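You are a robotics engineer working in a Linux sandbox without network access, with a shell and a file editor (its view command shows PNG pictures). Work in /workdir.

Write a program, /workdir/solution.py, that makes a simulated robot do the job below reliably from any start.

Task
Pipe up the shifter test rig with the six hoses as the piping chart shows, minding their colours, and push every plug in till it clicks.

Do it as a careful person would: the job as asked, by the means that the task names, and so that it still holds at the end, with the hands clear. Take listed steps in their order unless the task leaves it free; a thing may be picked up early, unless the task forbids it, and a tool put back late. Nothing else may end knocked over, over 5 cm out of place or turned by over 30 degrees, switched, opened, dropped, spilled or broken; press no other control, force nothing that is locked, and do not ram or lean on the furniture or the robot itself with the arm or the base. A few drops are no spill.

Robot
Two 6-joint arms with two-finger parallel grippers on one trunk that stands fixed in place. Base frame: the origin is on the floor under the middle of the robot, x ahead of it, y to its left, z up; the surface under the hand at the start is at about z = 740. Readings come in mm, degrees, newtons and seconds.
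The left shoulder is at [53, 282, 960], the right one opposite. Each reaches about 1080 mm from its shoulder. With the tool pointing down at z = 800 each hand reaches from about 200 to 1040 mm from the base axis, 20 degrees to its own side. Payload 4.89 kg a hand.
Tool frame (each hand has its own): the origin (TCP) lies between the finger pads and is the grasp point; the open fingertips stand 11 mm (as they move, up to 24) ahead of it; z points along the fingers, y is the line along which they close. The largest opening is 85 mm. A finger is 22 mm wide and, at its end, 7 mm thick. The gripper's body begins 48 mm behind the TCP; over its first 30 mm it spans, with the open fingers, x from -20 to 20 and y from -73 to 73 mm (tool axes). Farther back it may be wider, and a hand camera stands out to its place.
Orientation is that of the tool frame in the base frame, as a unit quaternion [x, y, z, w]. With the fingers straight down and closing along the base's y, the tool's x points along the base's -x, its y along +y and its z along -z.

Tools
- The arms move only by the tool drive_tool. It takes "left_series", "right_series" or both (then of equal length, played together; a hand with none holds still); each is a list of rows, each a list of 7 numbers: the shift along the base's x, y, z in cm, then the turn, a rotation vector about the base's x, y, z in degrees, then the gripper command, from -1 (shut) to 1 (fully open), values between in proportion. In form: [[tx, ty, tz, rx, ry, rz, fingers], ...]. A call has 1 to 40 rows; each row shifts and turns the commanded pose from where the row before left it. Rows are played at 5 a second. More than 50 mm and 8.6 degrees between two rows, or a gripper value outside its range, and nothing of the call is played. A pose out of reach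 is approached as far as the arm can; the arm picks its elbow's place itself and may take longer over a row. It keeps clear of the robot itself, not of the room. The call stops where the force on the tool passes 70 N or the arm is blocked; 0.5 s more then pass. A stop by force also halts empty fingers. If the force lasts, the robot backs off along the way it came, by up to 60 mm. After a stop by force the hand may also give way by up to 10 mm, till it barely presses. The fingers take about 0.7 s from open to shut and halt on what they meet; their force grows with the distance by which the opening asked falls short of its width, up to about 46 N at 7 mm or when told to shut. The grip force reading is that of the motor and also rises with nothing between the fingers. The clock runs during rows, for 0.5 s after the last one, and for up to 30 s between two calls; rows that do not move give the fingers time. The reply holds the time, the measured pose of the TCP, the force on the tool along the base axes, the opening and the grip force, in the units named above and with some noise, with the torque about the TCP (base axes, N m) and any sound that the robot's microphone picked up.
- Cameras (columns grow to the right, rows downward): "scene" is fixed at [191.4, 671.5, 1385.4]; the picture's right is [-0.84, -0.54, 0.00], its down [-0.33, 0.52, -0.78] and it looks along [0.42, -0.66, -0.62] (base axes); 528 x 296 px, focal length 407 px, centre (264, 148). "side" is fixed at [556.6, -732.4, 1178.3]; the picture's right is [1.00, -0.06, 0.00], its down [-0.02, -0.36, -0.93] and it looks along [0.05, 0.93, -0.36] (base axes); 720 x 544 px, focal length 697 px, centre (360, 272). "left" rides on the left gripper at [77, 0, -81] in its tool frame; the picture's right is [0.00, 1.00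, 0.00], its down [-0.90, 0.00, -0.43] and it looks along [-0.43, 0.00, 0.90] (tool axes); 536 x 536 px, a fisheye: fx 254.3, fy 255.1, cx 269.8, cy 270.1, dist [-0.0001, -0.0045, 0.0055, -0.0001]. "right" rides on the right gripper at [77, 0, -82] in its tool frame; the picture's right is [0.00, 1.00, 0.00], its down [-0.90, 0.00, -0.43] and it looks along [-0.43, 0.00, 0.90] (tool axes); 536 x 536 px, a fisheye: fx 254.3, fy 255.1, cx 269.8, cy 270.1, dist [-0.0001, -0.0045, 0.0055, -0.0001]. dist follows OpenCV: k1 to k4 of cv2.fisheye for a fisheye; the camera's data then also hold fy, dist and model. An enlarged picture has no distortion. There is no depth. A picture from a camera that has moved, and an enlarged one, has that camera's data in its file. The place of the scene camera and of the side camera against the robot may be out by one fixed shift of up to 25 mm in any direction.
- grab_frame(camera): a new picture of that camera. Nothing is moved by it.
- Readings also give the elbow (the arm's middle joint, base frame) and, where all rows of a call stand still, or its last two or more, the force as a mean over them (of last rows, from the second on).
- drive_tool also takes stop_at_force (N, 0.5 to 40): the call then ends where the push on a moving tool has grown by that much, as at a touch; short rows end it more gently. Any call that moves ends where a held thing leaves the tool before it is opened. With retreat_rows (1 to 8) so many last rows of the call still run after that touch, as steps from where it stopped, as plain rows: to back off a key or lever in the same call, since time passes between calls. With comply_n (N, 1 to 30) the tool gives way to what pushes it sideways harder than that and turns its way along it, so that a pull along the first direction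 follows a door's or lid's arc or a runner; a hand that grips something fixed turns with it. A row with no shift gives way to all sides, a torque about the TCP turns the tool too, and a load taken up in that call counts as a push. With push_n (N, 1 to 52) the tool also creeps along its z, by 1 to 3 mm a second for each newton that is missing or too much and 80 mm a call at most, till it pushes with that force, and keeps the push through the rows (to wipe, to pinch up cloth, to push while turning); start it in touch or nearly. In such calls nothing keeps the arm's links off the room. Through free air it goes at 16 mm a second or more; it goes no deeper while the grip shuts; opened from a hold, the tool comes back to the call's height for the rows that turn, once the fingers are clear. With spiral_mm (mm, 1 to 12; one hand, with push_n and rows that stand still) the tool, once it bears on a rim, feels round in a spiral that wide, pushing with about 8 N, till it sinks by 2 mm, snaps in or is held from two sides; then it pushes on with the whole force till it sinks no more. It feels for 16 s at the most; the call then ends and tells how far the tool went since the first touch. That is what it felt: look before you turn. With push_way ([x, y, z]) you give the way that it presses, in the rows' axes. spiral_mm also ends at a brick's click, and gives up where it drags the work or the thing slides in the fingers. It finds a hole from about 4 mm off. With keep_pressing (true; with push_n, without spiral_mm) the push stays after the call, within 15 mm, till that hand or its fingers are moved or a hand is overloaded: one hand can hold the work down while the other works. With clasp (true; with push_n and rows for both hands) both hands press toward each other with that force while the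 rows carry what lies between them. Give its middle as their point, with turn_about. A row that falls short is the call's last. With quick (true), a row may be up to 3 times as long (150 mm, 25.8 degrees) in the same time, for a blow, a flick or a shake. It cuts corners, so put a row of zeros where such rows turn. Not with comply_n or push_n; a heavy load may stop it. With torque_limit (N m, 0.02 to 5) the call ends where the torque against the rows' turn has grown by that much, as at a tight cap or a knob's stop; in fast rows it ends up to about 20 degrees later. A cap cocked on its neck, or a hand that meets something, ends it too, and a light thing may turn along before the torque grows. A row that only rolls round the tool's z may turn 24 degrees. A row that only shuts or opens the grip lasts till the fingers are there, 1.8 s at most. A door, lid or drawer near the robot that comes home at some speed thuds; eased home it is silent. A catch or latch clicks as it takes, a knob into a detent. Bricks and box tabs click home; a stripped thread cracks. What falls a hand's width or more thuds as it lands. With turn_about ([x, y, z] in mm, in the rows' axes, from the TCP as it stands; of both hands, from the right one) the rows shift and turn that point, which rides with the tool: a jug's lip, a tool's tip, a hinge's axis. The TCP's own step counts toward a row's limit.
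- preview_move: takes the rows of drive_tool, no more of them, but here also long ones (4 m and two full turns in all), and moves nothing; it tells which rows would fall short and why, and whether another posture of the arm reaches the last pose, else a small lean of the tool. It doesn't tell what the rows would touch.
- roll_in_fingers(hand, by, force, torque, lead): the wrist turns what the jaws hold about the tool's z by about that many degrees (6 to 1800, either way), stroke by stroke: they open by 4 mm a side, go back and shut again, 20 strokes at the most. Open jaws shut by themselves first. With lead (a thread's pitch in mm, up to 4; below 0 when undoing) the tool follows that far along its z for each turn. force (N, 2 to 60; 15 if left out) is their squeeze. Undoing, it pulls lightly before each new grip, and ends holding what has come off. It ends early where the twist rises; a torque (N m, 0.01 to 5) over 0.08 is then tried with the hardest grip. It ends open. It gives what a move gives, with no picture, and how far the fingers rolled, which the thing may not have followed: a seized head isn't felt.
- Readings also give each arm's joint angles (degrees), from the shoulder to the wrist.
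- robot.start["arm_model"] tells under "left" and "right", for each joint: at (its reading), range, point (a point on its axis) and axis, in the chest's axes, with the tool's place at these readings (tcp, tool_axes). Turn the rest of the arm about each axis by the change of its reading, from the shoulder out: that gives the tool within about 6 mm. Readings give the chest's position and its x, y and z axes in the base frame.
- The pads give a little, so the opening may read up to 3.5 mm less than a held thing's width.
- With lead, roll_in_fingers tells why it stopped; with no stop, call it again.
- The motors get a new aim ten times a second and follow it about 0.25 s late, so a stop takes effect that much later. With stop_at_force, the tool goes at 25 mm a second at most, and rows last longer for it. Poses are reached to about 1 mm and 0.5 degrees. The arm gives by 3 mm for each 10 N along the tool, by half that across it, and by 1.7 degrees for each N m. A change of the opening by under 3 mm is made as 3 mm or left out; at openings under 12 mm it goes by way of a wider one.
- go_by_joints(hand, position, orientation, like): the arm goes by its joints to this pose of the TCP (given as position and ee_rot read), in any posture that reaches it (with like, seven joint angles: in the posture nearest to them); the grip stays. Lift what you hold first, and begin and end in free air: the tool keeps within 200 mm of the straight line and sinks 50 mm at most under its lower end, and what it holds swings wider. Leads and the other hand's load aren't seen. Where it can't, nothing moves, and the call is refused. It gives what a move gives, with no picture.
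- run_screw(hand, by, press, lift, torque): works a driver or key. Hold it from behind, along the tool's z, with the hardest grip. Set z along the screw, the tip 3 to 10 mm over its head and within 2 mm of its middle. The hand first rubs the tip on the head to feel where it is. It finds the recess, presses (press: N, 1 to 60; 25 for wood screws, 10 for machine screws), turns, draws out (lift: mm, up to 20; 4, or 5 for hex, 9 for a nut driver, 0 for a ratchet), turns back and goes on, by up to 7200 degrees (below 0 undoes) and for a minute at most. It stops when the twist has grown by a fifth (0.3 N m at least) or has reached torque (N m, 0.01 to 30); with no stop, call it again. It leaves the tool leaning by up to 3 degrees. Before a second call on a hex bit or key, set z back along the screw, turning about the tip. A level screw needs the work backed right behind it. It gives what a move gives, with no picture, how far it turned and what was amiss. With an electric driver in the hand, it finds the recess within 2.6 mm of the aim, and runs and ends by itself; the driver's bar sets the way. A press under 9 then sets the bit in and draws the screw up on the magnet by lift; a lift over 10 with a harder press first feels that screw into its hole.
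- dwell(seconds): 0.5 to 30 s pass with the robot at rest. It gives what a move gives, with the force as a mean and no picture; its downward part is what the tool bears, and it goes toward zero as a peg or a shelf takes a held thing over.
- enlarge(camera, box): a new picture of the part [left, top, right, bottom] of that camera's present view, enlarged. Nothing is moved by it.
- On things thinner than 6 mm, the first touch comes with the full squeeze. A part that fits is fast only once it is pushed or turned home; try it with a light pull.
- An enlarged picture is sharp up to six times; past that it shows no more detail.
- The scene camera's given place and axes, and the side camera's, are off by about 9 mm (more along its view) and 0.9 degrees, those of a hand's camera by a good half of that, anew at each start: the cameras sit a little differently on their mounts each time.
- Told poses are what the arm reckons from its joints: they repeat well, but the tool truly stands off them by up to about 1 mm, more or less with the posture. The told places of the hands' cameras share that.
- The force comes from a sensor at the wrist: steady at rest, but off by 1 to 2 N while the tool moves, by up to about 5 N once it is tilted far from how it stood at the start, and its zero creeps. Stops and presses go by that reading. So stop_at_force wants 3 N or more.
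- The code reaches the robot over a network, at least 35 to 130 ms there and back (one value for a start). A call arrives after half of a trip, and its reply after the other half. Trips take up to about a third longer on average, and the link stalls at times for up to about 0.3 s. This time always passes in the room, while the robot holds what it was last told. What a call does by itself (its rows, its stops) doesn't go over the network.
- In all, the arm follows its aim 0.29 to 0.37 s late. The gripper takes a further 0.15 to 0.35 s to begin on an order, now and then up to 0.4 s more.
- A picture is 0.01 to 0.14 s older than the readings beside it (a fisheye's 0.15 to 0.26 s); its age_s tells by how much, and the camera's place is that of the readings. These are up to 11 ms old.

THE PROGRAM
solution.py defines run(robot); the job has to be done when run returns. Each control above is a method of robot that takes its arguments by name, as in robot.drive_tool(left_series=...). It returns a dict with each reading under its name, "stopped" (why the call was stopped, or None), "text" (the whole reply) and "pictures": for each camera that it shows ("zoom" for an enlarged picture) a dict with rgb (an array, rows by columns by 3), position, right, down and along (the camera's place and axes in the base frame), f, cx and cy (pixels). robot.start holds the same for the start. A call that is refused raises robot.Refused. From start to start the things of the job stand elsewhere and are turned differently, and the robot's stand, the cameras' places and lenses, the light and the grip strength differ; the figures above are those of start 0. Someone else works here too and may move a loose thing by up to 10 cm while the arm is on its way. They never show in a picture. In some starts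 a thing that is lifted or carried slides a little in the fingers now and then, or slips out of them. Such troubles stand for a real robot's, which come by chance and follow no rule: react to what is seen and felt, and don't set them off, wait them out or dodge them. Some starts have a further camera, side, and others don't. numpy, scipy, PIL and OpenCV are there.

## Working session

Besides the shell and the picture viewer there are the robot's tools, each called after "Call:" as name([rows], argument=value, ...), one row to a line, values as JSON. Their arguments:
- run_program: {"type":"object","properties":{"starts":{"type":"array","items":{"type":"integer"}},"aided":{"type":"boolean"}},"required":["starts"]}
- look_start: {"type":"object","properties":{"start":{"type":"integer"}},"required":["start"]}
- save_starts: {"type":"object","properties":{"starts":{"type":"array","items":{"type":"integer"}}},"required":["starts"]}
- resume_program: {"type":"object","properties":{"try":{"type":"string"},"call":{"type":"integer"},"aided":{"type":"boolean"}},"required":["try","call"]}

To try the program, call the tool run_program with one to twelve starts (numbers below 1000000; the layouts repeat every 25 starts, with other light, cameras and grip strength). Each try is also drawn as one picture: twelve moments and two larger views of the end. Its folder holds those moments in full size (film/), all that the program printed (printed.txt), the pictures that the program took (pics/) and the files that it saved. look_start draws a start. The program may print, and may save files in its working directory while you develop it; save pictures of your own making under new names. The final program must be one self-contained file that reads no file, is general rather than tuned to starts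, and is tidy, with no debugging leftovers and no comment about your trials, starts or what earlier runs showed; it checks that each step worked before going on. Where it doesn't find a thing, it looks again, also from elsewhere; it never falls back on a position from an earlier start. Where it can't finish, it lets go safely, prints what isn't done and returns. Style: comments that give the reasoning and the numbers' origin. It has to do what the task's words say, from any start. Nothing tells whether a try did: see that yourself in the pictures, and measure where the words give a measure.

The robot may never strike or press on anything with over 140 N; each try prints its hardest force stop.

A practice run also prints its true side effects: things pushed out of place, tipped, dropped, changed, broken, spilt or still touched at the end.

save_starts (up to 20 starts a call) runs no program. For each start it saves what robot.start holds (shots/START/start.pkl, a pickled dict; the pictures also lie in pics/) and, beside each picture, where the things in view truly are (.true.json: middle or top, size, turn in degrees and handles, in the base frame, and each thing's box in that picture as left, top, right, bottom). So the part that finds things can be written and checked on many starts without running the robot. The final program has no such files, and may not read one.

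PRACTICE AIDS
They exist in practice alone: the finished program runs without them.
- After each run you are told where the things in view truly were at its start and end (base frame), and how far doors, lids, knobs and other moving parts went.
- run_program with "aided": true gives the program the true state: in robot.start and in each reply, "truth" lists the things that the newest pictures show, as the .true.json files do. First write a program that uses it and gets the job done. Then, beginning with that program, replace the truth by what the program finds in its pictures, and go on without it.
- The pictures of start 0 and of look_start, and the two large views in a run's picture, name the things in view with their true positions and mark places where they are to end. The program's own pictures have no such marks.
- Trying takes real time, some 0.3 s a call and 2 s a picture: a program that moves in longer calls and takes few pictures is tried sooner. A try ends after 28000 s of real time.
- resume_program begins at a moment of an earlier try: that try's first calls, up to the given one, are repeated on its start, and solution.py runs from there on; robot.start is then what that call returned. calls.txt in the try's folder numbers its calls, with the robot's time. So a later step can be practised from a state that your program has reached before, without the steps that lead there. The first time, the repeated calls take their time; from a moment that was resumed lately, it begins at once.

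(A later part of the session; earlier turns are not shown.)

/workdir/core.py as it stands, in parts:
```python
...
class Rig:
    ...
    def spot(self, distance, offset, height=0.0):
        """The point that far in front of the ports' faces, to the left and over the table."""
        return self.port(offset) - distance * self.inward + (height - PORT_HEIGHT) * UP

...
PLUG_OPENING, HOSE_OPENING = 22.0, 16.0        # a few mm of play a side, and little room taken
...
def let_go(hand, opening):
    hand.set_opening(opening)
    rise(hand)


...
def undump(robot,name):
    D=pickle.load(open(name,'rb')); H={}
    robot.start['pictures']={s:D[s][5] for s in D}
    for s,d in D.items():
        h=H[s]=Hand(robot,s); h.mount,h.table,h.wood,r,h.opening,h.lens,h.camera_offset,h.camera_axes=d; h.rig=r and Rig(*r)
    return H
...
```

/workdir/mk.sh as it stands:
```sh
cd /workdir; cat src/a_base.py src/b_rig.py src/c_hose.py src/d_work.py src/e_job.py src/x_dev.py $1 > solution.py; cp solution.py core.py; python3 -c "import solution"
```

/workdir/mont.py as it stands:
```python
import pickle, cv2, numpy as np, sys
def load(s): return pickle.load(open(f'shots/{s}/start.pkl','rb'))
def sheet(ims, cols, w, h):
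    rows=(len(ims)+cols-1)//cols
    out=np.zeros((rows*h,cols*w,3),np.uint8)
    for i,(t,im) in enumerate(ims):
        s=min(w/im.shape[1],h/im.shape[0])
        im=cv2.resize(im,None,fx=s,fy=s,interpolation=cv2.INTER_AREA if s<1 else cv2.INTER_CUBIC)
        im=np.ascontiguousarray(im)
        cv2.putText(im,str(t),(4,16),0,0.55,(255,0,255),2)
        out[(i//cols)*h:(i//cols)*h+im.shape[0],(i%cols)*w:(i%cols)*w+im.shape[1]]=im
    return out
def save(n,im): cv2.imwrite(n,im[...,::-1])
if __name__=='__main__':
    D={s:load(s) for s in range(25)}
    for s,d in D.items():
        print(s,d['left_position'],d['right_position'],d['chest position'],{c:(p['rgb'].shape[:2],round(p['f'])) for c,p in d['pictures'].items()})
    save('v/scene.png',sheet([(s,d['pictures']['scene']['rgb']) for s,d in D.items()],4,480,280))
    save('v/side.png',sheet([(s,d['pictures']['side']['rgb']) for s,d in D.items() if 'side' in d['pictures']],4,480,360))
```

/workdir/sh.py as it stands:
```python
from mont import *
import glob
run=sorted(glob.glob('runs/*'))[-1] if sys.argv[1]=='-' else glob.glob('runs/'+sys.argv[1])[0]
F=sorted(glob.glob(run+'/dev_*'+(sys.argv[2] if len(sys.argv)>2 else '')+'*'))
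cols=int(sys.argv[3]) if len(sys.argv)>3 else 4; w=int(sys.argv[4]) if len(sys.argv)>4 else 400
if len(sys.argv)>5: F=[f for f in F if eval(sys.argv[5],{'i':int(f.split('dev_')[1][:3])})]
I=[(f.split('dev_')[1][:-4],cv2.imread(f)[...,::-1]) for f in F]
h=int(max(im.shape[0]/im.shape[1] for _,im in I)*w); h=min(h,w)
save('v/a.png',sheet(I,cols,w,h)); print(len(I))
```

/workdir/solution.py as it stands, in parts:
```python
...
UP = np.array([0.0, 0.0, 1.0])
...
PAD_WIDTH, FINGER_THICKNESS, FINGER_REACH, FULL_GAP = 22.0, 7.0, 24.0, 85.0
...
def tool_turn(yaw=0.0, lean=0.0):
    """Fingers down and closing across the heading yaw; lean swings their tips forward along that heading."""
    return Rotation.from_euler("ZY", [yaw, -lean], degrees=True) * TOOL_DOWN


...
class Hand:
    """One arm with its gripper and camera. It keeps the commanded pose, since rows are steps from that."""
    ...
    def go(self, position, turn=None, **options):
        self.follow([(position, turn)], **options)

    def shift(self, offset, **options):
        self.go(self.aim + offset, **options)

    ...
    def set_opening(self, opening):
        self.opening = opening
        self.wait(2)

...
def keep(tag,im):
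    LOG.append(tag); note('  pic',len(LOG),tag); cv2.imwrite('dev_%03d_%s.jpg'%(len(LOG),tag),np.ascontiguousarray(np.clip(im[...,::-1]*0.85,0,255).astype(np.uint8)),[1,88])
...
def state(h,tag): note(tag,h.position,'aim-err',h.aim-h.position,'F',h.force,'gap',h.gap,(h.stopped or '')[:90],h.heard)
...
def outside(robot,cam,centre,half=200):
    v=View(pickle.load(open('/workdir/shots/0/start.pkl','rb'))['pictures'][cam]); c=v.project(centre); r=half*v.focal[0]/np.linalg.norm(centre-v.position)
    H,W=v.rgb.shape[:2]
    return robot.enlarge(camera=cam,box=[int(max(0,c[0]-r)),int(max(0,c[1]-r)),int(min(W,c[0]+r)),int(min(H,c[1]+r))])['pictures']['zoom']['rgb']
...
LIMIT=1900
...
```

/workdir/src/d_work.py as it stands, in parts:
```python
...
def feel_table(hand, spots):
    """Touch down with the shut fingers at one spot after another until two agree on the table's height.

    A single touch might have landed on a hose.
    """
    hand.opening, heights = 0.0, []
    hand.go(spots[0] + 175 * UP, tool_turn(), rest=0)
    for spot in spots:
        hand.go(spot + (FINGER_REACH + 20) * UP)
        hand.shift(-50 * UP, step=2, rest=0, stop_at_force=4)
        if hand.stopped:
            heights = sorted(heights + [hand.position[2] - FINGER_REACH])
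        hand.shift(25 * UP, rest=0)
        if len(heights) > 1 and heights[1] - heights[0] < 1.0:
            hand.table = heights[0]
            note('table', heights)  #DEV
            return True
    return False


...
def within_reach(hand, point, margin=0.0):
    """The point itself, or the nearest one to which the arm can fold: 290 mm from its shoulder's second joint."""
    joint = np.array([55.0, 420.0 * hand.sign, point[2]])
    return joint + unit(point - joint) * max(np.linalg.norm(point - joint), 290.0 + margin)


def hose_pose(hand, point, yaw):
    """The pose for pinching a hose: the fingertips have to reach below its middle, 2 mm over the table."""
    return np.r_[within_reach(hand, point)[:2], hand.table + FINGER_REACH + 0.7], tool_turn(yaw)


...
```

```bash
cd /workdir && python3 - <<'P'
s=open('src/d_work.py').read()
s=s.replace('''    A single touch might have landed on a hose.
    """
    hand.opening, heights = 0.0, []
    hand.go(spots[0] + 175 * UP, tool_turn(), rest=0)
''','''    A single touch might have landed on a hose. The hand leans, since fingertips that land flat on the table jar.
    """
    hand.opening, heights, turn = 0.0, [], tool_turn(0.0, -8.0)
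    reach = -turn.apply([PAD_WIDTH / 2, 0, FINGER_REACH])[2]           # of the edge that touches
    hand.go(spots[0] + 175 * UP, turn, rest=0)
''')
s=s.replace("hand.go(spot + (FINGER_REACH + 20) * UP)","hand.go(spot + (reach + 20) * UP)").replace("[hand.position[2] - FINGER_REACH])","[hand.position[2] - reach])")
s=s.replace('''    """The pose for pinching a hose: the fingertips have to reach below its middle, 2 mm over the table."""
    return np.r_[within_reach(hand, point)[:2], hand.table + FINGER_REACH + 0.7], tool_turn(yaw)''','''    """The pose for pinching a hose: the fingertips reach below its middle, and lean a little in case they graze the table."""
    return np.r_[within_reach(hand, point)[:2], hand.table + FINGER_REACH + 0.9], tool_turn(yaw, -2.0)''')
open('src/d_work.py','w').write(s)
P
cat > src/x_hook.py <<'P'

def run(robot):
    global LIMIT; LIMIT=1e9
    robot.start['pictures']={s:robot.grab_frame(camera=s)['pictures'][s] for s in ('left','right')}
    h=Hand(robot,'left'); h.opening=0.0
    def snap(t):
        keep(t+'_scene',outside(robot,'scene',np.array([660,230,800.]),170)); keep(t+'_hand',robot.grab_frame(camera='left')['pictures']['left']['rgb']); state(h,t)
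    snap('a'); h.set_opening(16.); snap('b'); h.shift(40*UP); snap('c'); h.shift(64*UP); snap('d')
    h.shift(np.array([-27,34,33.]),step=5,stop_at_force=7); snap('e')
P
sh mk.sh src/x_hook.py; python3 -c "
from solution import *
print(-tool_turn(0,-8).apply([11,0,24])[2], -tool_turn(0,-8).apply([-11,0,24])[2])"
```

```text
22.23552953923697 25.297337760358413
```

Call:
resume_program(try="028_start27", call=1101)

```text
start 27: the program ran to its end; ended at 2215 s after 16 calls; force stops 0; side effects: hose red0 is still touched; picture: runs/031_start27/film.png
truly, at the start (base frame, mm): blue hose middle [651.0, 123.0, 743.0]; blue hose plug middle [751.0, 113.0, 747.0], turned -111.0 degrees; blue hose plug middle [732.0, 64.0, 747.0], turned -111.0 degrees; blue hose middle [594.0, -103.0, 743.0]; blue hose plug middle [693.0, -85.0, 747.0], turned -95.0 degrees; blue hose plug middle [689.0, -137.0, 747.0], turned -95.0 degrees; red hose middle [668.0, 263.0, 743.0]; red hose plug middle [765.0, 236.0, 747.0], turned -120.0 degrees; red hose plug middle [738.0, 192.0, 747.0], turned -120.0 degrees; red hose middle [561.0, 51.0, 743.0]; red hose plug middle [661.0, 39.0, 747.0], turned -112.0 degrees; red hose plug middle [642.0, -9.0, 747.0], turned -112.0 degrees; yellow hose middle [677.0, 367.0, 743.0]; yellow hose plug middle [772.0, 401.0, 747.0], turned -85.0 degrees; yellow hose plug middle [776.0, 349.0, 747.0], turned -85.0 degrees; yellow hose middle [709.0, -336.0, 743.0]
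truly, at the end (base frame, mm): blue hose middle [681.0, 111.0, 770.0]; blue hose plug middle [775.0, 153.0, 785.0], turned -90.0 degrees; blue hose plug middle [775.0, 68.0, 785.0], turned -90.0 degrees; blue hose middle [681.0, -14.0, 769.0]; blue hose plug middle [775.0, 26.0, 785.0], turned -90.0 degrees; blue hose plug middle [775.0, -59.0, 785.0], turned -90.0 degrees; red hose middle [653.0, 241.0, 831.0]; red hose plug middle [636.0, 263.0, 762.0], turned -117.0 degrees; red hose plug middle [775.0, 194.0, 785.0], turned -92.0 degrees; red hose middle [683.0, -84.0, 771.0]; red hose plug middle [775.0, -19.0, 785.0], turned -89.0 degrees; red hose plug middle [775.0, -149.0, 785.0], turned -90.0 degrees; yellow hose middle [691.0, 207.0, 771.0]; yellow hose plug middle [775.0, 303.0, 785.0], turned -89.0 degrees; yellow hose plug middle [775.0, 113.0, 785.0], turned -91.0 degrees; yellow hose middle [681.0, -153.0, 772.0]
```

```bash
cd /workdir; sed -i 's/reach = -turn.apply(\[PAD_WIDTH \/ 2, 0, FINGER_REACH\])\[2\]          /reach = -turn.apply([-PAD_WIDTH \/ 2, 0, FINGER_REACH])[2]         /' src/d_work.py; grep -n "reach = -turn" src/d_work.py; grep -v pic runs/031_start27/log.txt | cut -c1-200; python3 sh.py 031_start27 '' 4 450
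```

```text
21:    reach = -turn.apply([-PAD_WIDTH / 2, 0, FINGER_REACH])[2]          # of the edge that touches
2206 a [629.3 260.4 766.7] aim-err [0. 0. 0.] F [-0.7  0.7 -0. ] gap 3.3  
2208 b [629.2 260.4 766.7] aim-err [0.1 0.  0. ] F [-0.7  0.5 -0. ] gap 16.5  
2210 c [629.2 260.4 806.6] aim-err [0.1 0.  0.1] F [-0.3  0.4 -0.4] gap 16.5  
2212 d [629.9 260.7 870.4] aim-err [-0.6 -0.3  0.3] F [ 0.1 -0.1 -0.7] gap 16.5  
2214 e [617.8 276.6 884.7] aim-err [0. 0. 0.] F [ 3.8 -1.3 -3.1] gap 16.5 stopped in row 7 (left hand): the force on the tool changed by as much as was asked; the c 
10
```

View /workdir/v/a.png

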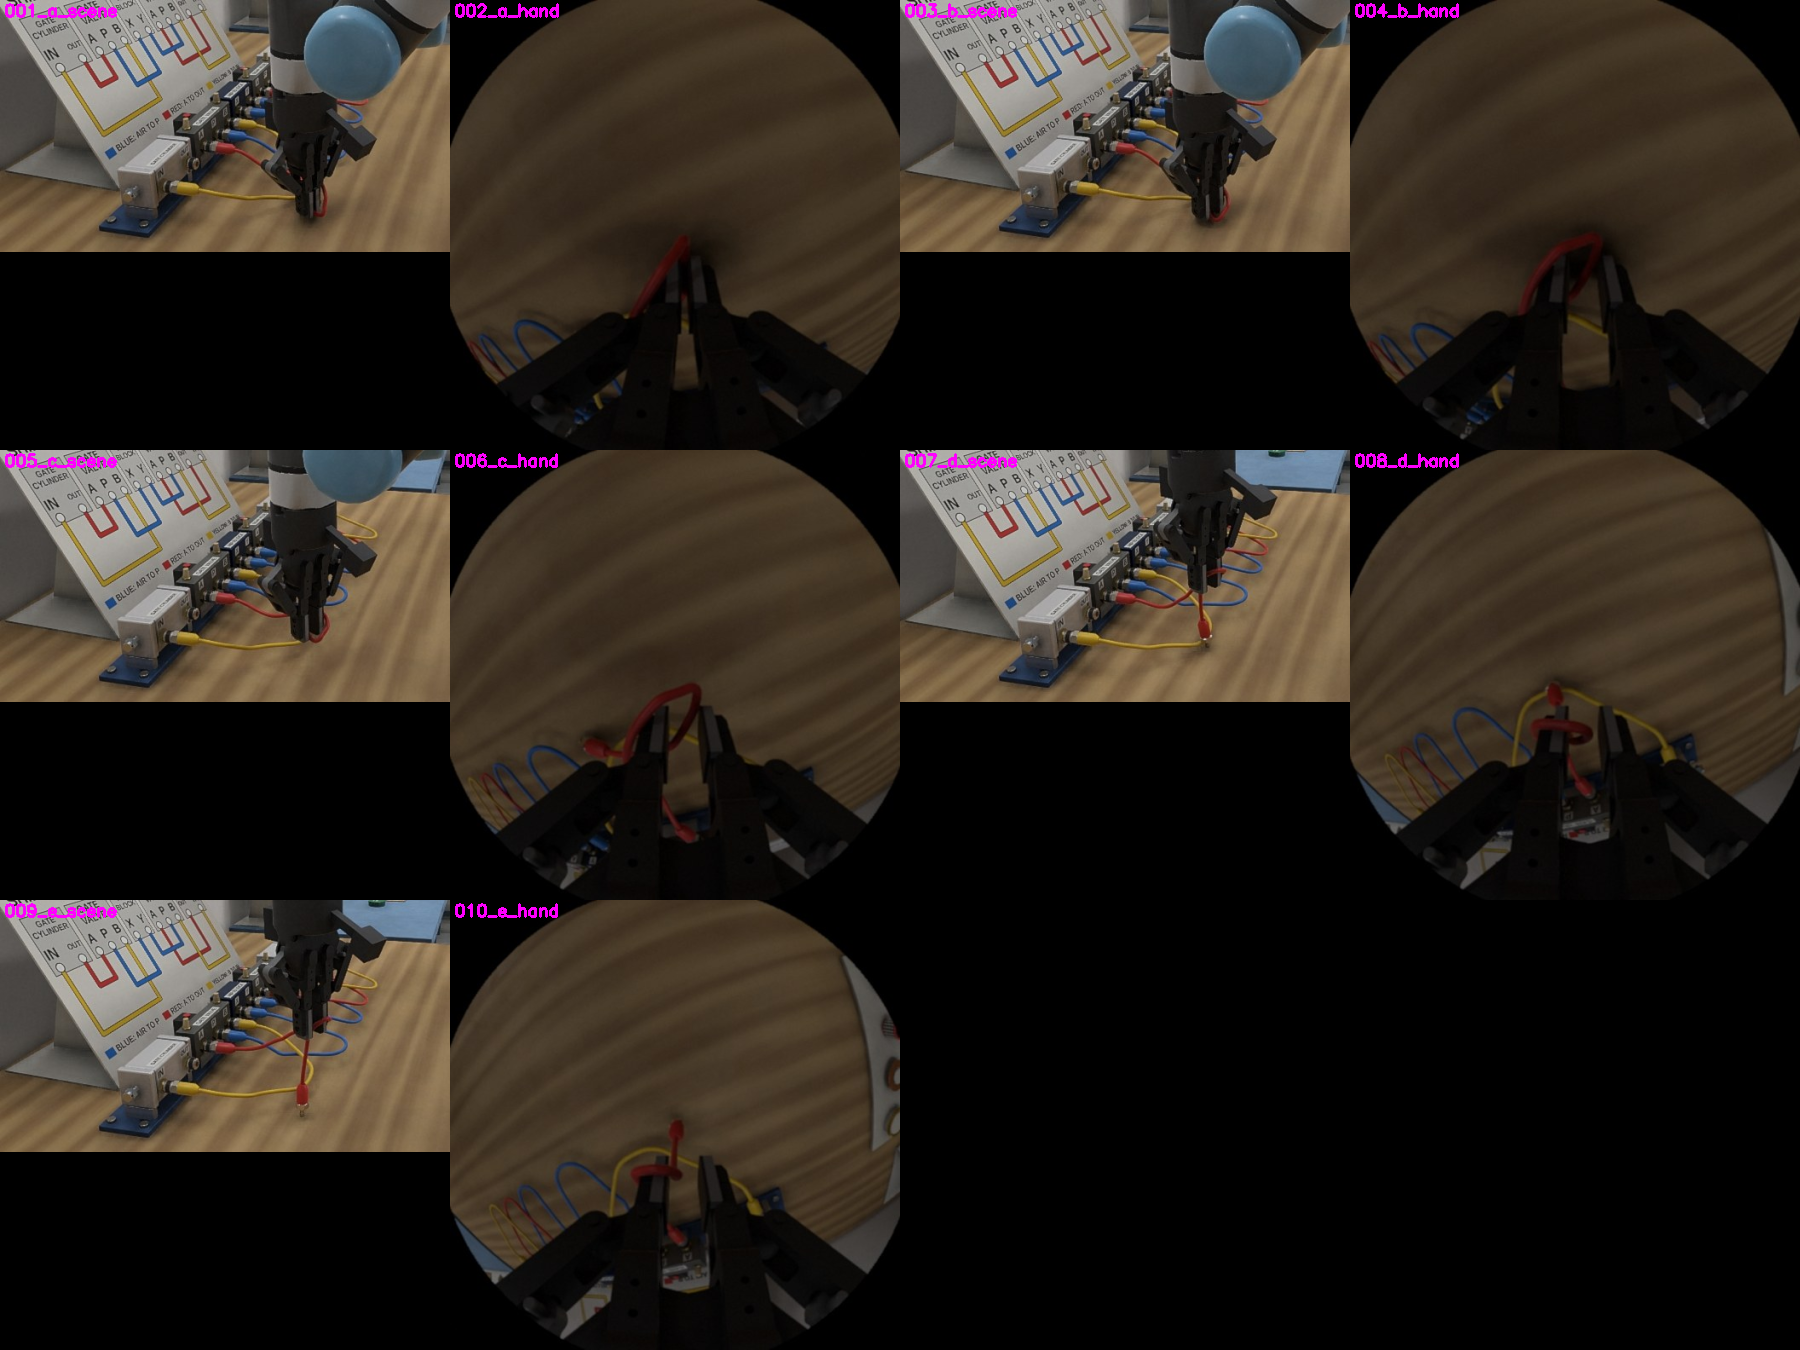

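```bash
cd /workdir && cat > src/x_hook.py <<'P'

def run(robot):
    global LIMIT; LIMIT=1e9
    H=undump(robot,sorted(__import__('glob').glob('/workdir/runs/028_start27/state_*.pkl'))[0]); h=H['left']; h.opening=0.0
    def snap(t):
        keep(t+'_scene',outside(robot,'scene',np.array([680,230,880.]),220)); state(h,t)
    let_go(h,HOSE_OPENING); snap('a')
    h.go(h.rig.spot(45,146,170),step=20,stop_at_force=15); snap('b')
    h.go(h.rig.spot(45,146,250),step=20,stop_at_force=15); snap('c')
    h.go(h.rig.spot(45,146,380),step=20,stop_at_force=15); snap('d')
P
sh mk.sh src/x_hook.py; python3 sh.py 028_start140 map 4 450 'i in (7,8,9,30,31,32,33,34,35,36,37,38)'; cp v/a.png v/b.png; sh lg.sh 028_start115 | cut -c1-2500; grep -n "pic .* map" runs/028_start140/log.txt | awk '{printf "%s:%s ",$2,$4}' | cut -c1-400
```

```text
11
== runs/028_start115
rough0.7 cal0.2[7,7,6,4,5] cal0.0[6,5,6,4,5] | 73 Ty-1 LOWERED(16.5 st7) | 110 Ty1 HIGH | 162 Tb-1 p0.7 | 208 Tr1 | 242 Tb1 | 283 b21/2: (259,51,0) INHAND[-3.4, -1.2, 16.0],0.9 LAID(14.3 ) | 332 b21/2: | 341 Tb1 LOWERED(15.6 st7) HIGH DROP | 386 Tb1 HIGH DROP | 427 Tb1 HIGH | 479 b21/2: (288,21,0) INHAND[-3.4, -1.2, -2.8],1.0 ok | 536 b21/1: (293,165,130) ok | 588 y66/2: (226,270,-20) DROP | 629 y66/2: | 637 Ty1 HIGH DROP | 703 y66/2: (241,240,-30)!c0.031,True ok | 760 y66/1: (172,267,90) ok | 810 r146/2: (268,172,-10) DROP | 846 r146/2: | 855 Tr1 HIGH | 900 r146/2: (279,117,-30) DROP | 941 r146/2: (17,173,10) DROP | 969 r146/2: | 977 Tr1 HIGH DRAGGED(2.9 ) | 1026 r146/2: (294,93,-40) ok | 1083 r146/1: (219,326,100) e4.7 P33 P37* S1. | 1137 b-21/2: | 1143 Tb-1 p0.2 HIGH | 1188 b-21/2: | 1191 Tb-1 p0.1 HIGH DROP DRAGGED(4.0 slip) | 1236 b-21/2: | 1240 Tb-1 HIGH DROP | 1290 b-21/2: (256,-163,10)!c1.451,True FREE p0.5 | 1320 b-21/2: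 (270,-239,-20) e0.1 e-2.1 ok | 1393 b-21/1: (210,-240,-100) ok | 1444 r-66/2: (273,-127,0)!c0.600,True FREE | 1475 r-66/2: (283,-66,20) INHAND[-0.4, -2.3, -0.2],0.8 ok | 1529 r-66/1: (111,-253,-70) DROP | 1559 r-66/1: (3,-155,-20)!c0.000,False FREE DROP | 1588 r-66/1: (-3,-132,-10)!c0.000,False FREE DROP DRAGGED(4.0 slip) | 1622 r-66/1: (43,-187,-40) INHAND[-0.2, -2.1, 0.3],0.8 e5.7 P36 P36* S0. | 1666 y-146/2: (240,-329,0) ok | 1722 y-146/1: (169,-340,-90) INHAND[-1.8, -2.1, -2.3],0.9 ok S-0.2 S-0.1 S..
1797 All twelve plugs are home.
69:1 76:2 82:3 114:4 121:5 166:6 172:7 204:8 210:9 213:10 244:11 247:12 274:13 277:14 314:15 320:16 326:17 381:19 425:21 490:23 526:24 572:27 628:29 681:31 685:32 731:33 735:34 781:35 785:36 832:37 863:38 867:39 923:40 927:41 956:42 960:43 993:44 pic:map pic:map pic:map pic:map pic:map pic:map pic:map pic:map pic:map pic:map pic:map pic:map pic:map pic:map pic:map pic:map pic:map pic:map pic:map p
```

Call:
resume_program(try="028_start27", call=1101)

```text
start 27: the program ran to its end; ended at 2227 s after 9 calls; force stops 0; side effects: none; picture: runs/032_start27/film.png
truly, at the start (base frame, mm): blue hose middle [651.0, 123.0, 743.0]; blue hose plug middle [751.0, 113.0, 747.0], turned -111.0 degrees; blue hose plug middle [732.0, 64.0, 747.0], turned -111.0 degrees; blue hose middle [594.0, -103.0, 743.0]; blue hose plug middle [693.0, -85.0, 747.0], turned -95.0 degrees; blue hose plug middle [689.0, -137.0, 747.0], turned -95.0 degrees; red hose middle [668.0, 263.0, 743.0]; red hose plug middle [765.0, 236.0, 747.0], turned -120.0 degrees; red hose plug middle [738.0, 192.0, 747.0], turned -120.0 degrees; red hose middle [561.0, 51.0, 743.0]; red hose plug middle [661.0, 39.0, 747.0], turned -112.0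 degrees; red hose plug middle [642.0, -9.0, 747.0], turned -112.0 degrees; yellow hose middle [677.0, 367.0, 743.0]; yellow hose plug middle [772.0, 401.0, 747.0], turned -85.0 degrees; yellow hose plug middle [776.0, 349.0, 747.0], turned -85.0 degrees; yellow hose middle [709.0, -336.0, 743.0]
truly, at the end (base frame, mm): blue hose middle [681.0, 111.0, 769.0]; blue hose plug middle [775.0, 153.0, 785.0], turned -90.0 degrees; blue hose plug middle [775.0, 68.0, 785.0], turned -90.0 degrees; blue hose middle [681.0, -14.0, 769.0]; blue hose plug middle [775.0, 26.0, 785.0], turned -90.0 degrees; blue hose plug middle [775.0, -59.0, 785.0], turned -90.0 degrees; red hose middle [656.0, 214.0, 757.0]; red hose plug middle [677.0, 155.0, 748.0], turned -146.0 degrees; red hose plug middle [775.0, 193.0, 785.0], turned -91.0 degrees; red hose middle [683.0, -84.0, 771.0]; red hose plug middle [775.0, -19.0, 785.0], turned -89.0 degrees; red hose plug middle [775.0, -149.0, 785.0], turned -90.0 degrees; yellow hose middle [693.0, 206.0, 766.0]; yellow hose plug middle [775.0, 303.0, 785.0], turned -89.0 degrees; yellow hose plug middle [775.0, 113.0, 785.0], turned -91.0 degrees; yellow hose middle [681.0, -153.0, 772.0]
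```

View /workdir/v/b.png

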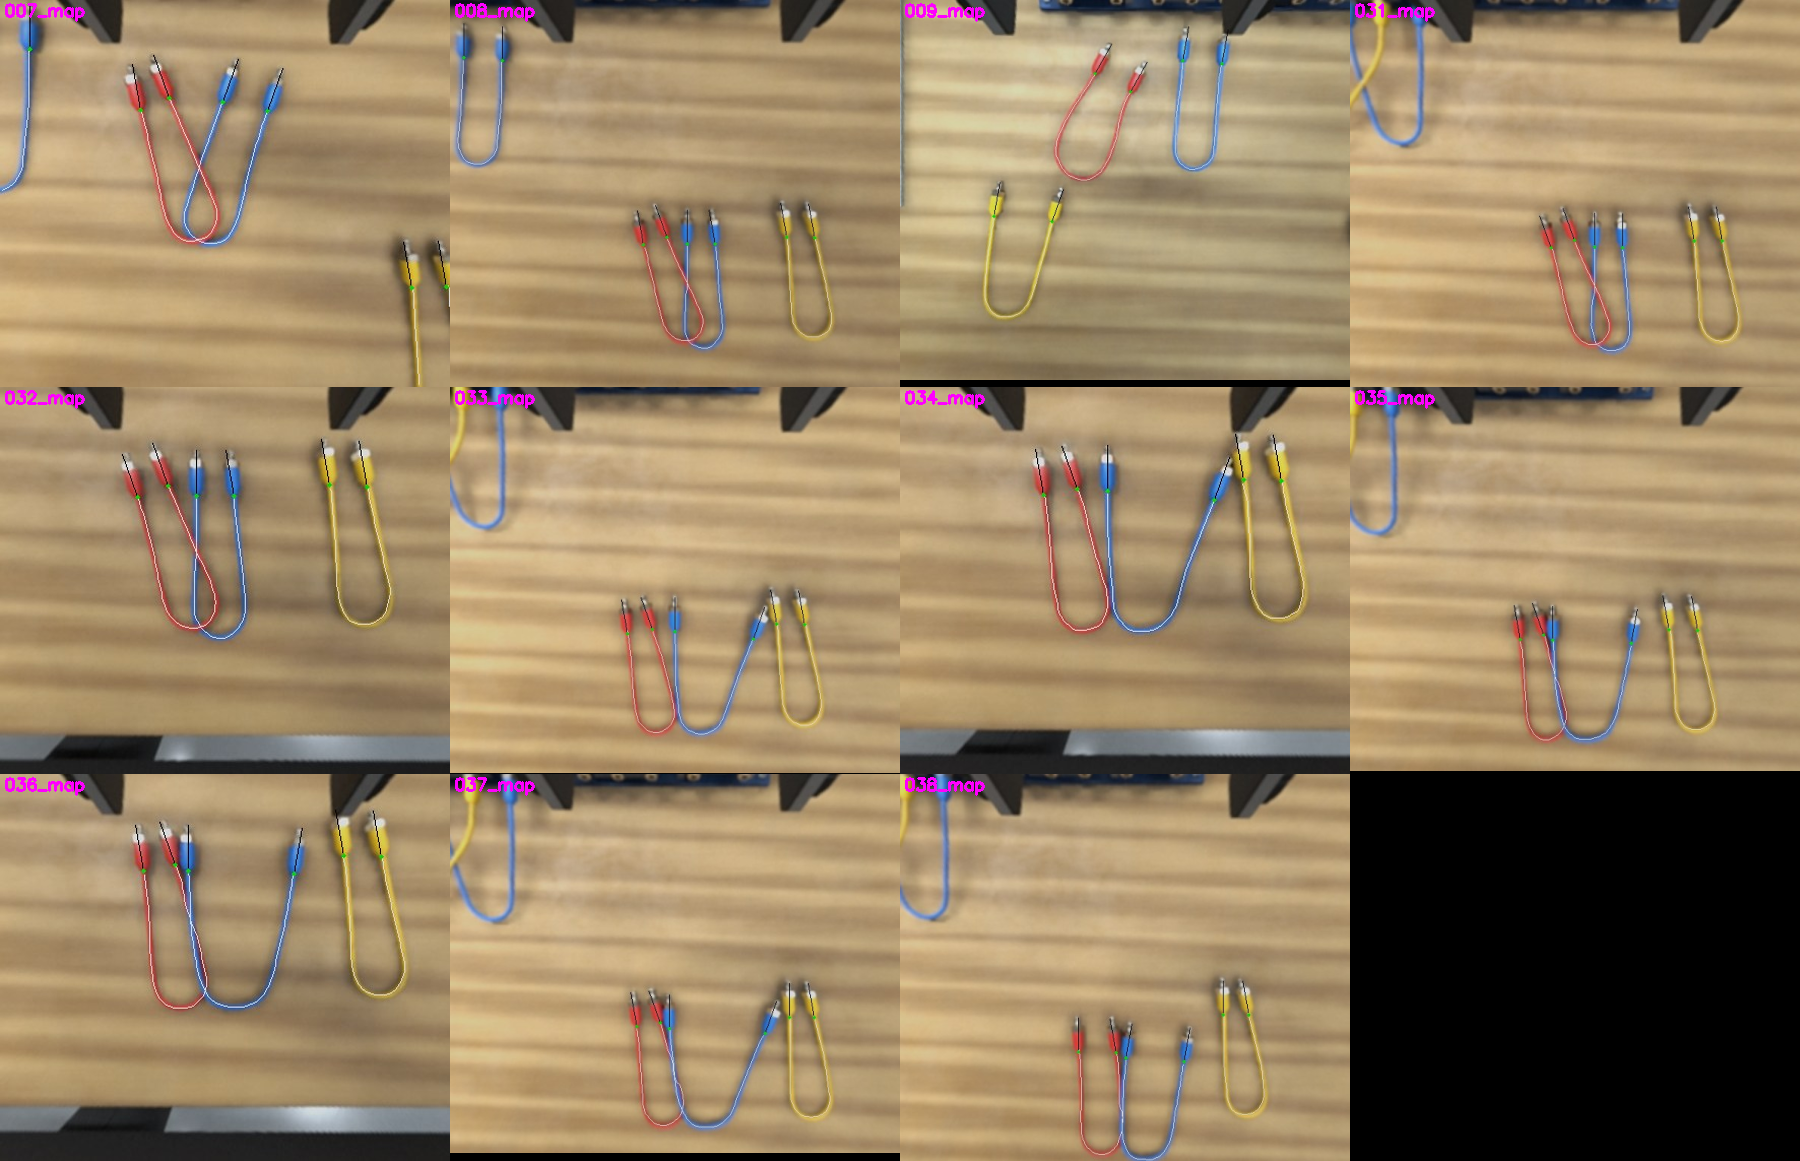

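```bash
cd /workdir; ls; wc -l src/*.py; cat mk.sh; cat lg.sh
```

```text
camstat.py
core.py
geo.py
lg.sh
mk.sh
mont.py
pics
pr.sh
runs
sh.py
shots
showlog.py
solution.py
src
start0
stats.py
t1.py
t10.py
t11.py
t12.py
t13.py
t14.py
t15.py
t16.py
t17.py
t18.py
t19.py
t2.py
t20.py
t21.py
t22.py
t23.py
t24.py
t25.py
t26.py
t27.py
t28.py
t3.py
t4.py
t5.py
t6.py
t7.py
t8.py
t9.py
v
xlib.py
  259 src/a_base.py
  152 src/b_rig.py
  316 src/c_hose.py
  353 src/d_work.py
  282 src/e_job.py
   43 src/x_collect.py
   44 src/x_dev.py
   27 src/x_exp.py
   20 src/x_high.py
   10 src/x_hook.py
   16 src/x_touch.py
 1522 total
cd /workdir; cat src/a_base.py src/b_rig.py src/c_hose.py src/d_work.py src/e_job.py src/x_dev.py $1 > solution.py; cp solution.py core.py; python3 -c "import solution"
# condensed log: lg.sh runs/NNN_startS
python3 - "$@" <<"P" | sed -e "s/ CARRIED(0.0 slip) LAID(0.0 slip)//g; s/ DRAGGED(0.0 slip)//g; s/ stopped in row \([0-9]*\) ([a-z ]*)/ st\1)/g; s/ e[456]\.[0-9] P[23][0-9]\* S-\?[01]\.[0-9]\?/ ok/g; s/\( S[01]\.[0-9]\?\)\{5,\}/ S../g; s/ p0.0//g; s/ r-[45]\.[0-9],s\(1.0\|0.9\)//g"
import sys,re,glob
for run in sorted(glob.glob('runs/'+sys.argv[1]+'*')):
    print('==',run); out=[]
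    for l in open(run+'/log.txt'):
        t=l[:4].strip(); b=re.sub(r' +',' ',l[4:].strip()); b=b.replace('[ ','[').replace(' ]',']')
        if b.startswith('connect'):
            m=re.match(r'connect (\w+) (\S+) (\S+) empty \[(.*)\]',b)
            if m.group(4): out.append('\n%s %s%s/%d:'%(t,m.group(1)[0],m.group(2),len(m.group(4).split(','))))
        elif b.startswith('tow'): out.append('\n%s T%s%s'%(t,b.split()[1][0],b.split()[2]))
        elif b.startswith('pinch'): m=re.search(r'cost (\S+)',b); out.append('p'+m.group(1))
        elif b.startswith('below'):
            v=b.split()
            if abs(float(v[1]))>2 or float(v[2])<0.3: out.append('BELOW%s,%s'%(v[1],v[2]))
        elif b.startswith('can take'):
            m=re.match(r'can take \w+ \[(\S+) (\S+)\] (\S+) (\S+) (\S+)',b); out.append('(%d,%d,%d)'%tuple(float(m.group(i)) for i in (1,2,3))+('' if float(m.group(4))<0.001 and m.group(5)=='True' else '!c%s,%s'%(m.group(4),m.group(5))))
        elif b.startswith('plug '):
            m=re.search(r'rise (\S+) share (\S+)',b)
            if abs(float(m.group(1)))>4 or float(m.group(2))<0.8: out.append('r%s,s%s'%m.groups())
        elif b.startswith('in hand'):
            m=re.search(r'tip \[(.*)\] (\S+)',b); v=[float(x) for x in m.group(1).split()]
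            if max(map(abs,v))>2 or float(m.group(2))<0.6: out.append('INHAND%s,%s'%(v,m.group(2)))
        elif b.startswith('probe'):
            m=re.match(r'probe (\S+) (\S+) depth (\S+)',b); out.append('e%s'%m.group(3))
        elif b.startswith('push'):
            m=re.search(r'F \[(\S+)',b); out.append('P%d%s'%(-float(m.group(1)),'*' if 'snap' in b else ''))
        elif b.startswith('seat'):
            m=re.match(r'seat \w+ (\S+) \[(\S+) .*\] (\S+)',b); out.append('S%s%s'%(m.group(2),'' if float(m.group(3))>0.75 else '?%s@%s'%(m.group(3),m.group(1))))
        elif b.startswith(('lowered','dragged','carried','laid')):
            m=re.search(r'gap (\S+)(.*)',b); g=float(m.group(1)); r=m.group(2).strip()
            if r or b.startswith('laid') or (b.startswith('dragged') and g<3) or (b.startswith('carried') and abs(g-14.5)>2): out.append(b.split()[0].upper()+'(%s %s)'%(g,r[:25]+r[90:]))
        elif b.startswith('shut'):
            g=float(re.search(r'gap (\S+)',b).group(1))
            if abs(g-4)>2 and abs(g-14.5)>1.6: out.append('SHUT%s'%g)
        elif b.startswith('pic'):
            if 'unseen' in b or 'seat' in b: out.append(b.replace(' ',''))
        elif b.startswith(('free','draw','high')): out.append(b.split()[0].upper())
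        elif b.startswith('calibrated'): out.append('cal%s'%b[b.rindex('] ')+2:].replace(' ',''))
        elif b.startswith(('table','SLIDE')): pass
        elif b.startswith('WATCH'): out.append('W'+b[b.index('F ['):b.index("['")])
        elif b.startswith('DROP'): out.append('DROP')
        elif b.startswith('rough'): out.append('rough'+b.split()[-1])
        elif b.startswith(('hoses','eased','checkpoint')): pass
        else: out.append(b)
    s=' '.join(out)
    print(s.replace('\n','| ') if len(sys.argv)<3 else s); print(t,open(run+'/printed.txt').read()[-300:].strip())
P
```

```bash
cd /workdir; cat src/a_base.py
```

```text
"""Pipe up the shifter test rig: six hoses, twelve push-in plugs.

Lengths are in mm, angles in degrees and forces in N, in the robot's base frame unless said otherwise.
"""
import cv2
import numpy as np
from scipy import ndimage
from scipy.optimize import least_squares
from scipy.spatial.transform import Rotation

UP = np.array([0.0, 0.0, 1.0])
TABLE_GUESS = 740.0            # from the robot's description; each hand then feels for the true height
WOOD_BRIGHTNESS = 200.0        # of 255: a well exposed table, which the thresholds for dark pixels refer to

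# The rig, measured in enlarged pictures. A port is named by its offset from the rig's middle (to the left is +).
PORTS = {"gate cylinder IN": 256, "gate cylinder OUT": 196, "gate valve A": 146, "gate valve P": 106,
         "gate valve B": 66, "air block X": 21, "air block Y": -21, "gear valve A": -66, "gear valve P": -106,
         "gear valve B": -146, "gear cylinder OUT": -196, "gear cylinder IN": -256}
# The piping chart as (colour, inner port, outer port). Working outward leaves each hose free table to lie on.
CHART = [("blue", "air block X", "gate valve P"), ("yellow", "gate valve B", "gate cylinder IN"),
         ("red", "gate valve A", "gate cylinder OUT"), ("blue", "air block Y", "gear valve P"),
         ("red", "gear valve A", "gear cylinder OUT"), ("yellow", "gear valve B", "gear cylinder IN")]
PORT_HEIGHT = 44.0             # of the bores' axes over the table
BORE_RADIUS = 3.5
PLATE_FRONT = 11.0             # the base plate begins this far behind the ports' faces

# A plug, along its axis from the end where the hose enters: a coloured taper and barrel, a hex nut, a nipple.
TAPER, BARREL_END, NUT_END, NIPPLE_BALL, PLUG_LENGTH = 6.0, 25.5, 33.0, 42.5, 45.0
REAR_RADIUS, BARREL_RADIUS = 3.8, 7.25
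SEAT_DEPTH = PLUG_LENGTH - NUT_END     # the whole nipple goes into the port
PLUG_REST, PLUG_TILT = 7.0, 1.0        # height and rise of the axis of a plug that lies on the table
HOSE_RADIUS, HOSE_LENGTH = 2.25, 306.0

# The gripper, from the robot's description.
PAD_WIDTH, FINGER_THICKNESS, FINGER_REACH, FULL_GAP = 22.0, 7.0, 24.0, 85.0
TOOL_DOWN = Rotation.from_matrix([[-1, 0, 0], [0, 1, 0], [0, 0, -1]])


def unit(v):
    return v / np.linalg.norm(v, axis=-1, keepdims=True)


def heading(yaw, rise=0.0):
    """The unit vector that points yaw degrees left of straight ahead and rise degrees upward."""
    yaw, rise = np.radians(yaw), np.radians(rise)
    return np.array([np.cos(yaw) * np.cos(rise), np.sin(yaw) * np.cos(rise), np.sin(rise)])


def yaw_of(direction):
    return np.degrees(np.arctan2(direction[1], direction[0]))


def wrap(angle):
    return (angle + 180.0) % 360.0 - 180.0


def tool_turn(yaw=0.0, lean=0.0):
    """Fingers down and closing across the heading yaw; lean swings their tips forward along that heading."""
    return Rotation.from_euler("ZY", [yaw, -lean], degrees=True) * TOOL_DOWN


def ramp(x, low, high):
    """0 at low, 1 at high, linear between."""
    return np.clip((x - low) / (high - low), 0.0, 1.0)


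class View:
    """A picture with its camera. mount is the camera's error: a turn (radians) and a shift, in its own axes."""

    def __init__(self, picture, mount=None):
        self.picture = picture
        self.rgb = picture["rgb"]
        self.axes = np.array([picture["right"], picture["down"], picture["along"]], float)
        self.position = np.array(picture["position"], float)
        if mount is not None:
            self.position = self.position + mount[3:] @ self.axes
            self.axes = Rotation.from_rotvec(mount[:3]).as_matrix().T @ self.axes
        self.focal = np.array([picture["f"], picture.get("fy", picture["f"])], float)
        self.centre = np.array([picture["cx"], picture["cy"]], float)
        self.fisheye = picture.get("model") == "fisheye"

    def _stretch(self, angle):
        return np.polyval(np.r_[self.picture["dist"][::-1], 1.0], angle * angle)

    def project(self, points):
        local = (np.asarray(points, float) - self.position) @ self.axes.T
        if self.fisheye:
            radius = np.hypot(local[..., 0], local[..., 1]) + 1e-9
            angle = np.arctan2(radius, local[..., 2])
            scale = angle * self._stretch(angle) / radius
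        else:
            scale = 1.0 / np.maximum(local[..., 2], 1e-3)
        return local[..., :2] * scale[..., None] * self.focal + self.centre

    def rays(self, pixels):
        flat = (np.asarray(pixels, float) - self.centre) / self.focal
        depth = np.ones(flat.shape[:-1])
        if self.fisheye:
            radius = np.linalg.norm(flat, axis=-1) + 1e-9
            angle = radius / self._stretch(radius / self._stretch(radius))
            flat, depth = flat * (np.sin(angle) / radius)[..., None], np.cos(angle)
        return unit(np.concatenate([flat, depth[..., None]], axis=-1)) @ self.axes

    def on_plane(self, pixels, point, normal=UP):
        rays = self.rays(pixels)
        return self.position + rays * (((point - self.position) @ normal) / (rays @ normal))[..., None]

    def shows(self, points, margin=0.0):
        pixels = self.project(points)
        inside = np.all((pixels >= margin) & (pixels <= np.array(self.rgb.shape[1::-1]) - 1 - margin), axis=-1)
        if self.fisheye:       # its corners are black beyond about 290 px
            inside &= np.linalg.norm(pixels - self.centre, axis=-1) < 280 - margin
        return inside

    def sample(self, image, points):
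        """The values of an image of this view at points in the room, 0 outside it."""
        return sample(image, self.project(points))


def sample(image, pixels):
    """Bilinear samples of an image at an array of (column, row) positions of any shape, 0 outside it."""
    flat = np.asarray(pixels, np.float32).reshape(-1, 2)
    count = len(flat)
    flat = np.concatenate([flat, np.zeros((-count % 1024, 2), np.float32)]).reshape(-1, 1024, 2)
    values = cv2.remap(image, flat, None, cv2.INTER_LINEAR, borderMode=cv2.BORDER_CONSTANT)
    return values.reshape(-1, *image.shape[2:])[:count].reshape(*np.shape(pixels)[:-1], *image.shape[2:])


def grid(origin, first, second, a, b):
    """Points origin + a * first + b * second; a runs along the columns, b along the rows."""
    return origin + np.asarray(a)[None, :, None] * first + np.asarray(b)[:, None, None] * second


def log_colours(rgb):
    """Brightness, red against green and blue against green, as logarithms: light and colour cast only add to them."""
    red, green, blue = np.moveaxis(np.log(cv2.GaussianBlur(rgb.astype(np.float32), (0, 0), 0.7) + 6.0), -1, 0)
    return np.stack([(red + green) / 2, red - green, blue - green], axis=-1)


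def table_colour(colours):
    """The log colour of the wood: the commonest one among the pixels that are neither black nor grey or blue."""
    pixels = colours[::3, ::3].reshape(-1, 3)
    pixels = pixels[(pixels[:, 0] > np.log(50)) & (pixels[:, 2] - pixels[:, 1] < -0.12)]
    if len(pixels) < 50:
        return np.array([np.log(170), 0.22, -0.42], np.float32)
    middle = np.median(pixels, axis=0)
    for _ in range(3):
        near = np.linalg.norm(pixels[:, 1:] - middle[1:], axis=1)
        middle = np.median(pixels[near <= max(0.15, np.percentile(near, 10))], axis=0)
    return middle


class Hand:
    """One arm with its gripper and camera. It keeps the commanded pose, since rows are steps from that."""

    def __init__(self, robot, side):
        self.robot, self.side = robot, side
        self.sign = 1 if side == "left" else -1
        self.mount = np.zeros(6)
        self.table = TABLE_GUESS
        # Cameras differ in brightness by a factor of two and more, so pictures are scaled to show the wood alike.
        first = robot.start["pictures"][side]["rgb"]
        self.gain = np.float32(WOOD_BRIGHTNESS / np.exp(table_colour(log_colours(first))[0]))
        self.wood = table_colour(log_colours(first * self.gain))
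        self.rig = None
        self.opening = FULL_GAP
        self.misses = []           # where it has lately failed to take hold
        self._read(robot.start)
        self.aim, self.aim_turn = self.position, self.turn
        self._note_camera(robot.start["pictures"][side])

    def _read(self, reply):
        self.position = np.array(reply[self.side + "_position"], float)
        self.turn = Rotation.from_quat(reply[self.side + "_ee_rot"])
        self.force = np.array(reply.get(self.side + "_mean force", reply[self.side + "_contact_force"]), float)
        self.gap = reply[self.side + "_finger_gap"]
        self.stopped = reply["stopped"]
        self.heard = str(reply.get("heard", ""))
        self.text = reply["text"]; tick(reply["clock"]); watch(self)  #DEV

    def _note_camera(self, picture):
        """Keep the fisheye's data and its told place in the tool's frame, to foresee what it will show."""
        view = View(picture)
        self.lens = picture
        self.camera_offset = self.turn.inv().apply(view.position - self.position)
        self.camera_axes = self.turn.inv().apply(view.axes)

    def view_from(self, position, turn):
        right, down, along = turn.apply(self.camera_axes)
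        place = position + turn.apply(self.camera_offset)
        return View(dict(self.lens, position=place, right=right, down=down, along=along), self.mount)

    def drive(self, rows, **options):
        """Play rows of (shift in mm, turn in degrees) at the present opening."""
        fingers = 2.0 * self.opening / FULL_GAP - 1.0
        for first in range(0, len(rows), 40):
            part = rows[first:first + 40]
            series = [[*map(float, np.divide(shift, 10.0)), *map(float, turn), float(fingers)] for shift, turn in part]
            self._read(self.robot.drive_tool(**{self.side + "_series": series}, **options))
            if self.stopped or "push_n" in options:
                self.aim, self.aim_turn = self.position, self.turn
                return
            for shift, turn in part:
                self.aim = self.aim + shift
                self.aim_turn = Rotation.from_rotvec(turn, degrees=True) * self.aim_turn

    def follow(self, poses, step=40.0, rest=2, **options):
        """Go along straight lines through (position, turn) poses; rest rows let the lagging arm come to a stand."""
        rows, position, turn = [], self.aim, self.aim_turn
        for next_position, next_turn in poses:
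            next_turn = turn if next_turn is None else next_turn
            shift, swing = np.asarray(next_position, float) - position, (next_turn * turn.inv()).as_rotvec(degrees=True)
            count = int(np.ceil(max(np.linalg.norm(shift) / step, np.linalg.norm(swing) / 8.0, 1e-3)))
            rows += [(shift / count, swing / count)] * count
            position, turn = position + shift, next_turn
        self.drive(rows + [(np.zeros(3), np.zeros(3))] * rest, **options)

    def go(self, position, turn=None, **options):
        self.follow([(position, turn)], **options)

    def shift(self, offset, **options):
        self.go(self.aim + offset, **options)

    def wait(self, rows, **options):
        self.drive([(np.zeros(3), np.zeros(3))] * rows, **options)

    def place(self, position, turn, via=()):
        """Go to a pose in free air, and take out what is left over from lag or from an earlier stop."""
        self.follow([*via, (position, turn)], rest=4)
        for _ in range(2):
            if self.stopped or (np.linalg.norm(self.position - position) < 0.4 and (self.turn * turn.inv()).magnitude() < 0.005):
                break
            self.aim, self.aim_turn = self.position, self.turn
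            self.go(position, turn, rest=3)

    def set_opening(self, opening):
        self.opening = opening
        self.wait(2)

    def holds(self, width):
        """Whether the shut fingers have something that wide between them. The pads give by up to 3.5 mm."""
        return -3.5 < self.gap - width < 1.6

    def _view(self, picture):
        return View(dict(picture, rgb=picture["rgb"] * self.gain), self.mount)

    def look(self):
        return self._view(self.robot.grab_frame(camera=self.side)["pictures"][self.side])

    def look_at(self, points, margin=8.0):
        """An enlarged picture that just holds these points; boxes under 90 px (six times) would show no more."""
        pixels = self.view_from(self.position, self.turn).project(np.reshape(points, (-1, 3)))
        low, high = pixels.min(axis=0), pixels.max(axis=0)
        size = self.lens["rgb"].shape[0]
        half = np.clip((high - low).max() / 2 + margin, 45.0, 190.0)
        middle = np.clip((low + high) / 2, half, size - half)
        box = [int(round(v)) for v in (*(middle - half), *(middle + half))]
        return self._view(self.robot.enlarge(camera=self.side, box=box)["pictures"]["zoom"])
```

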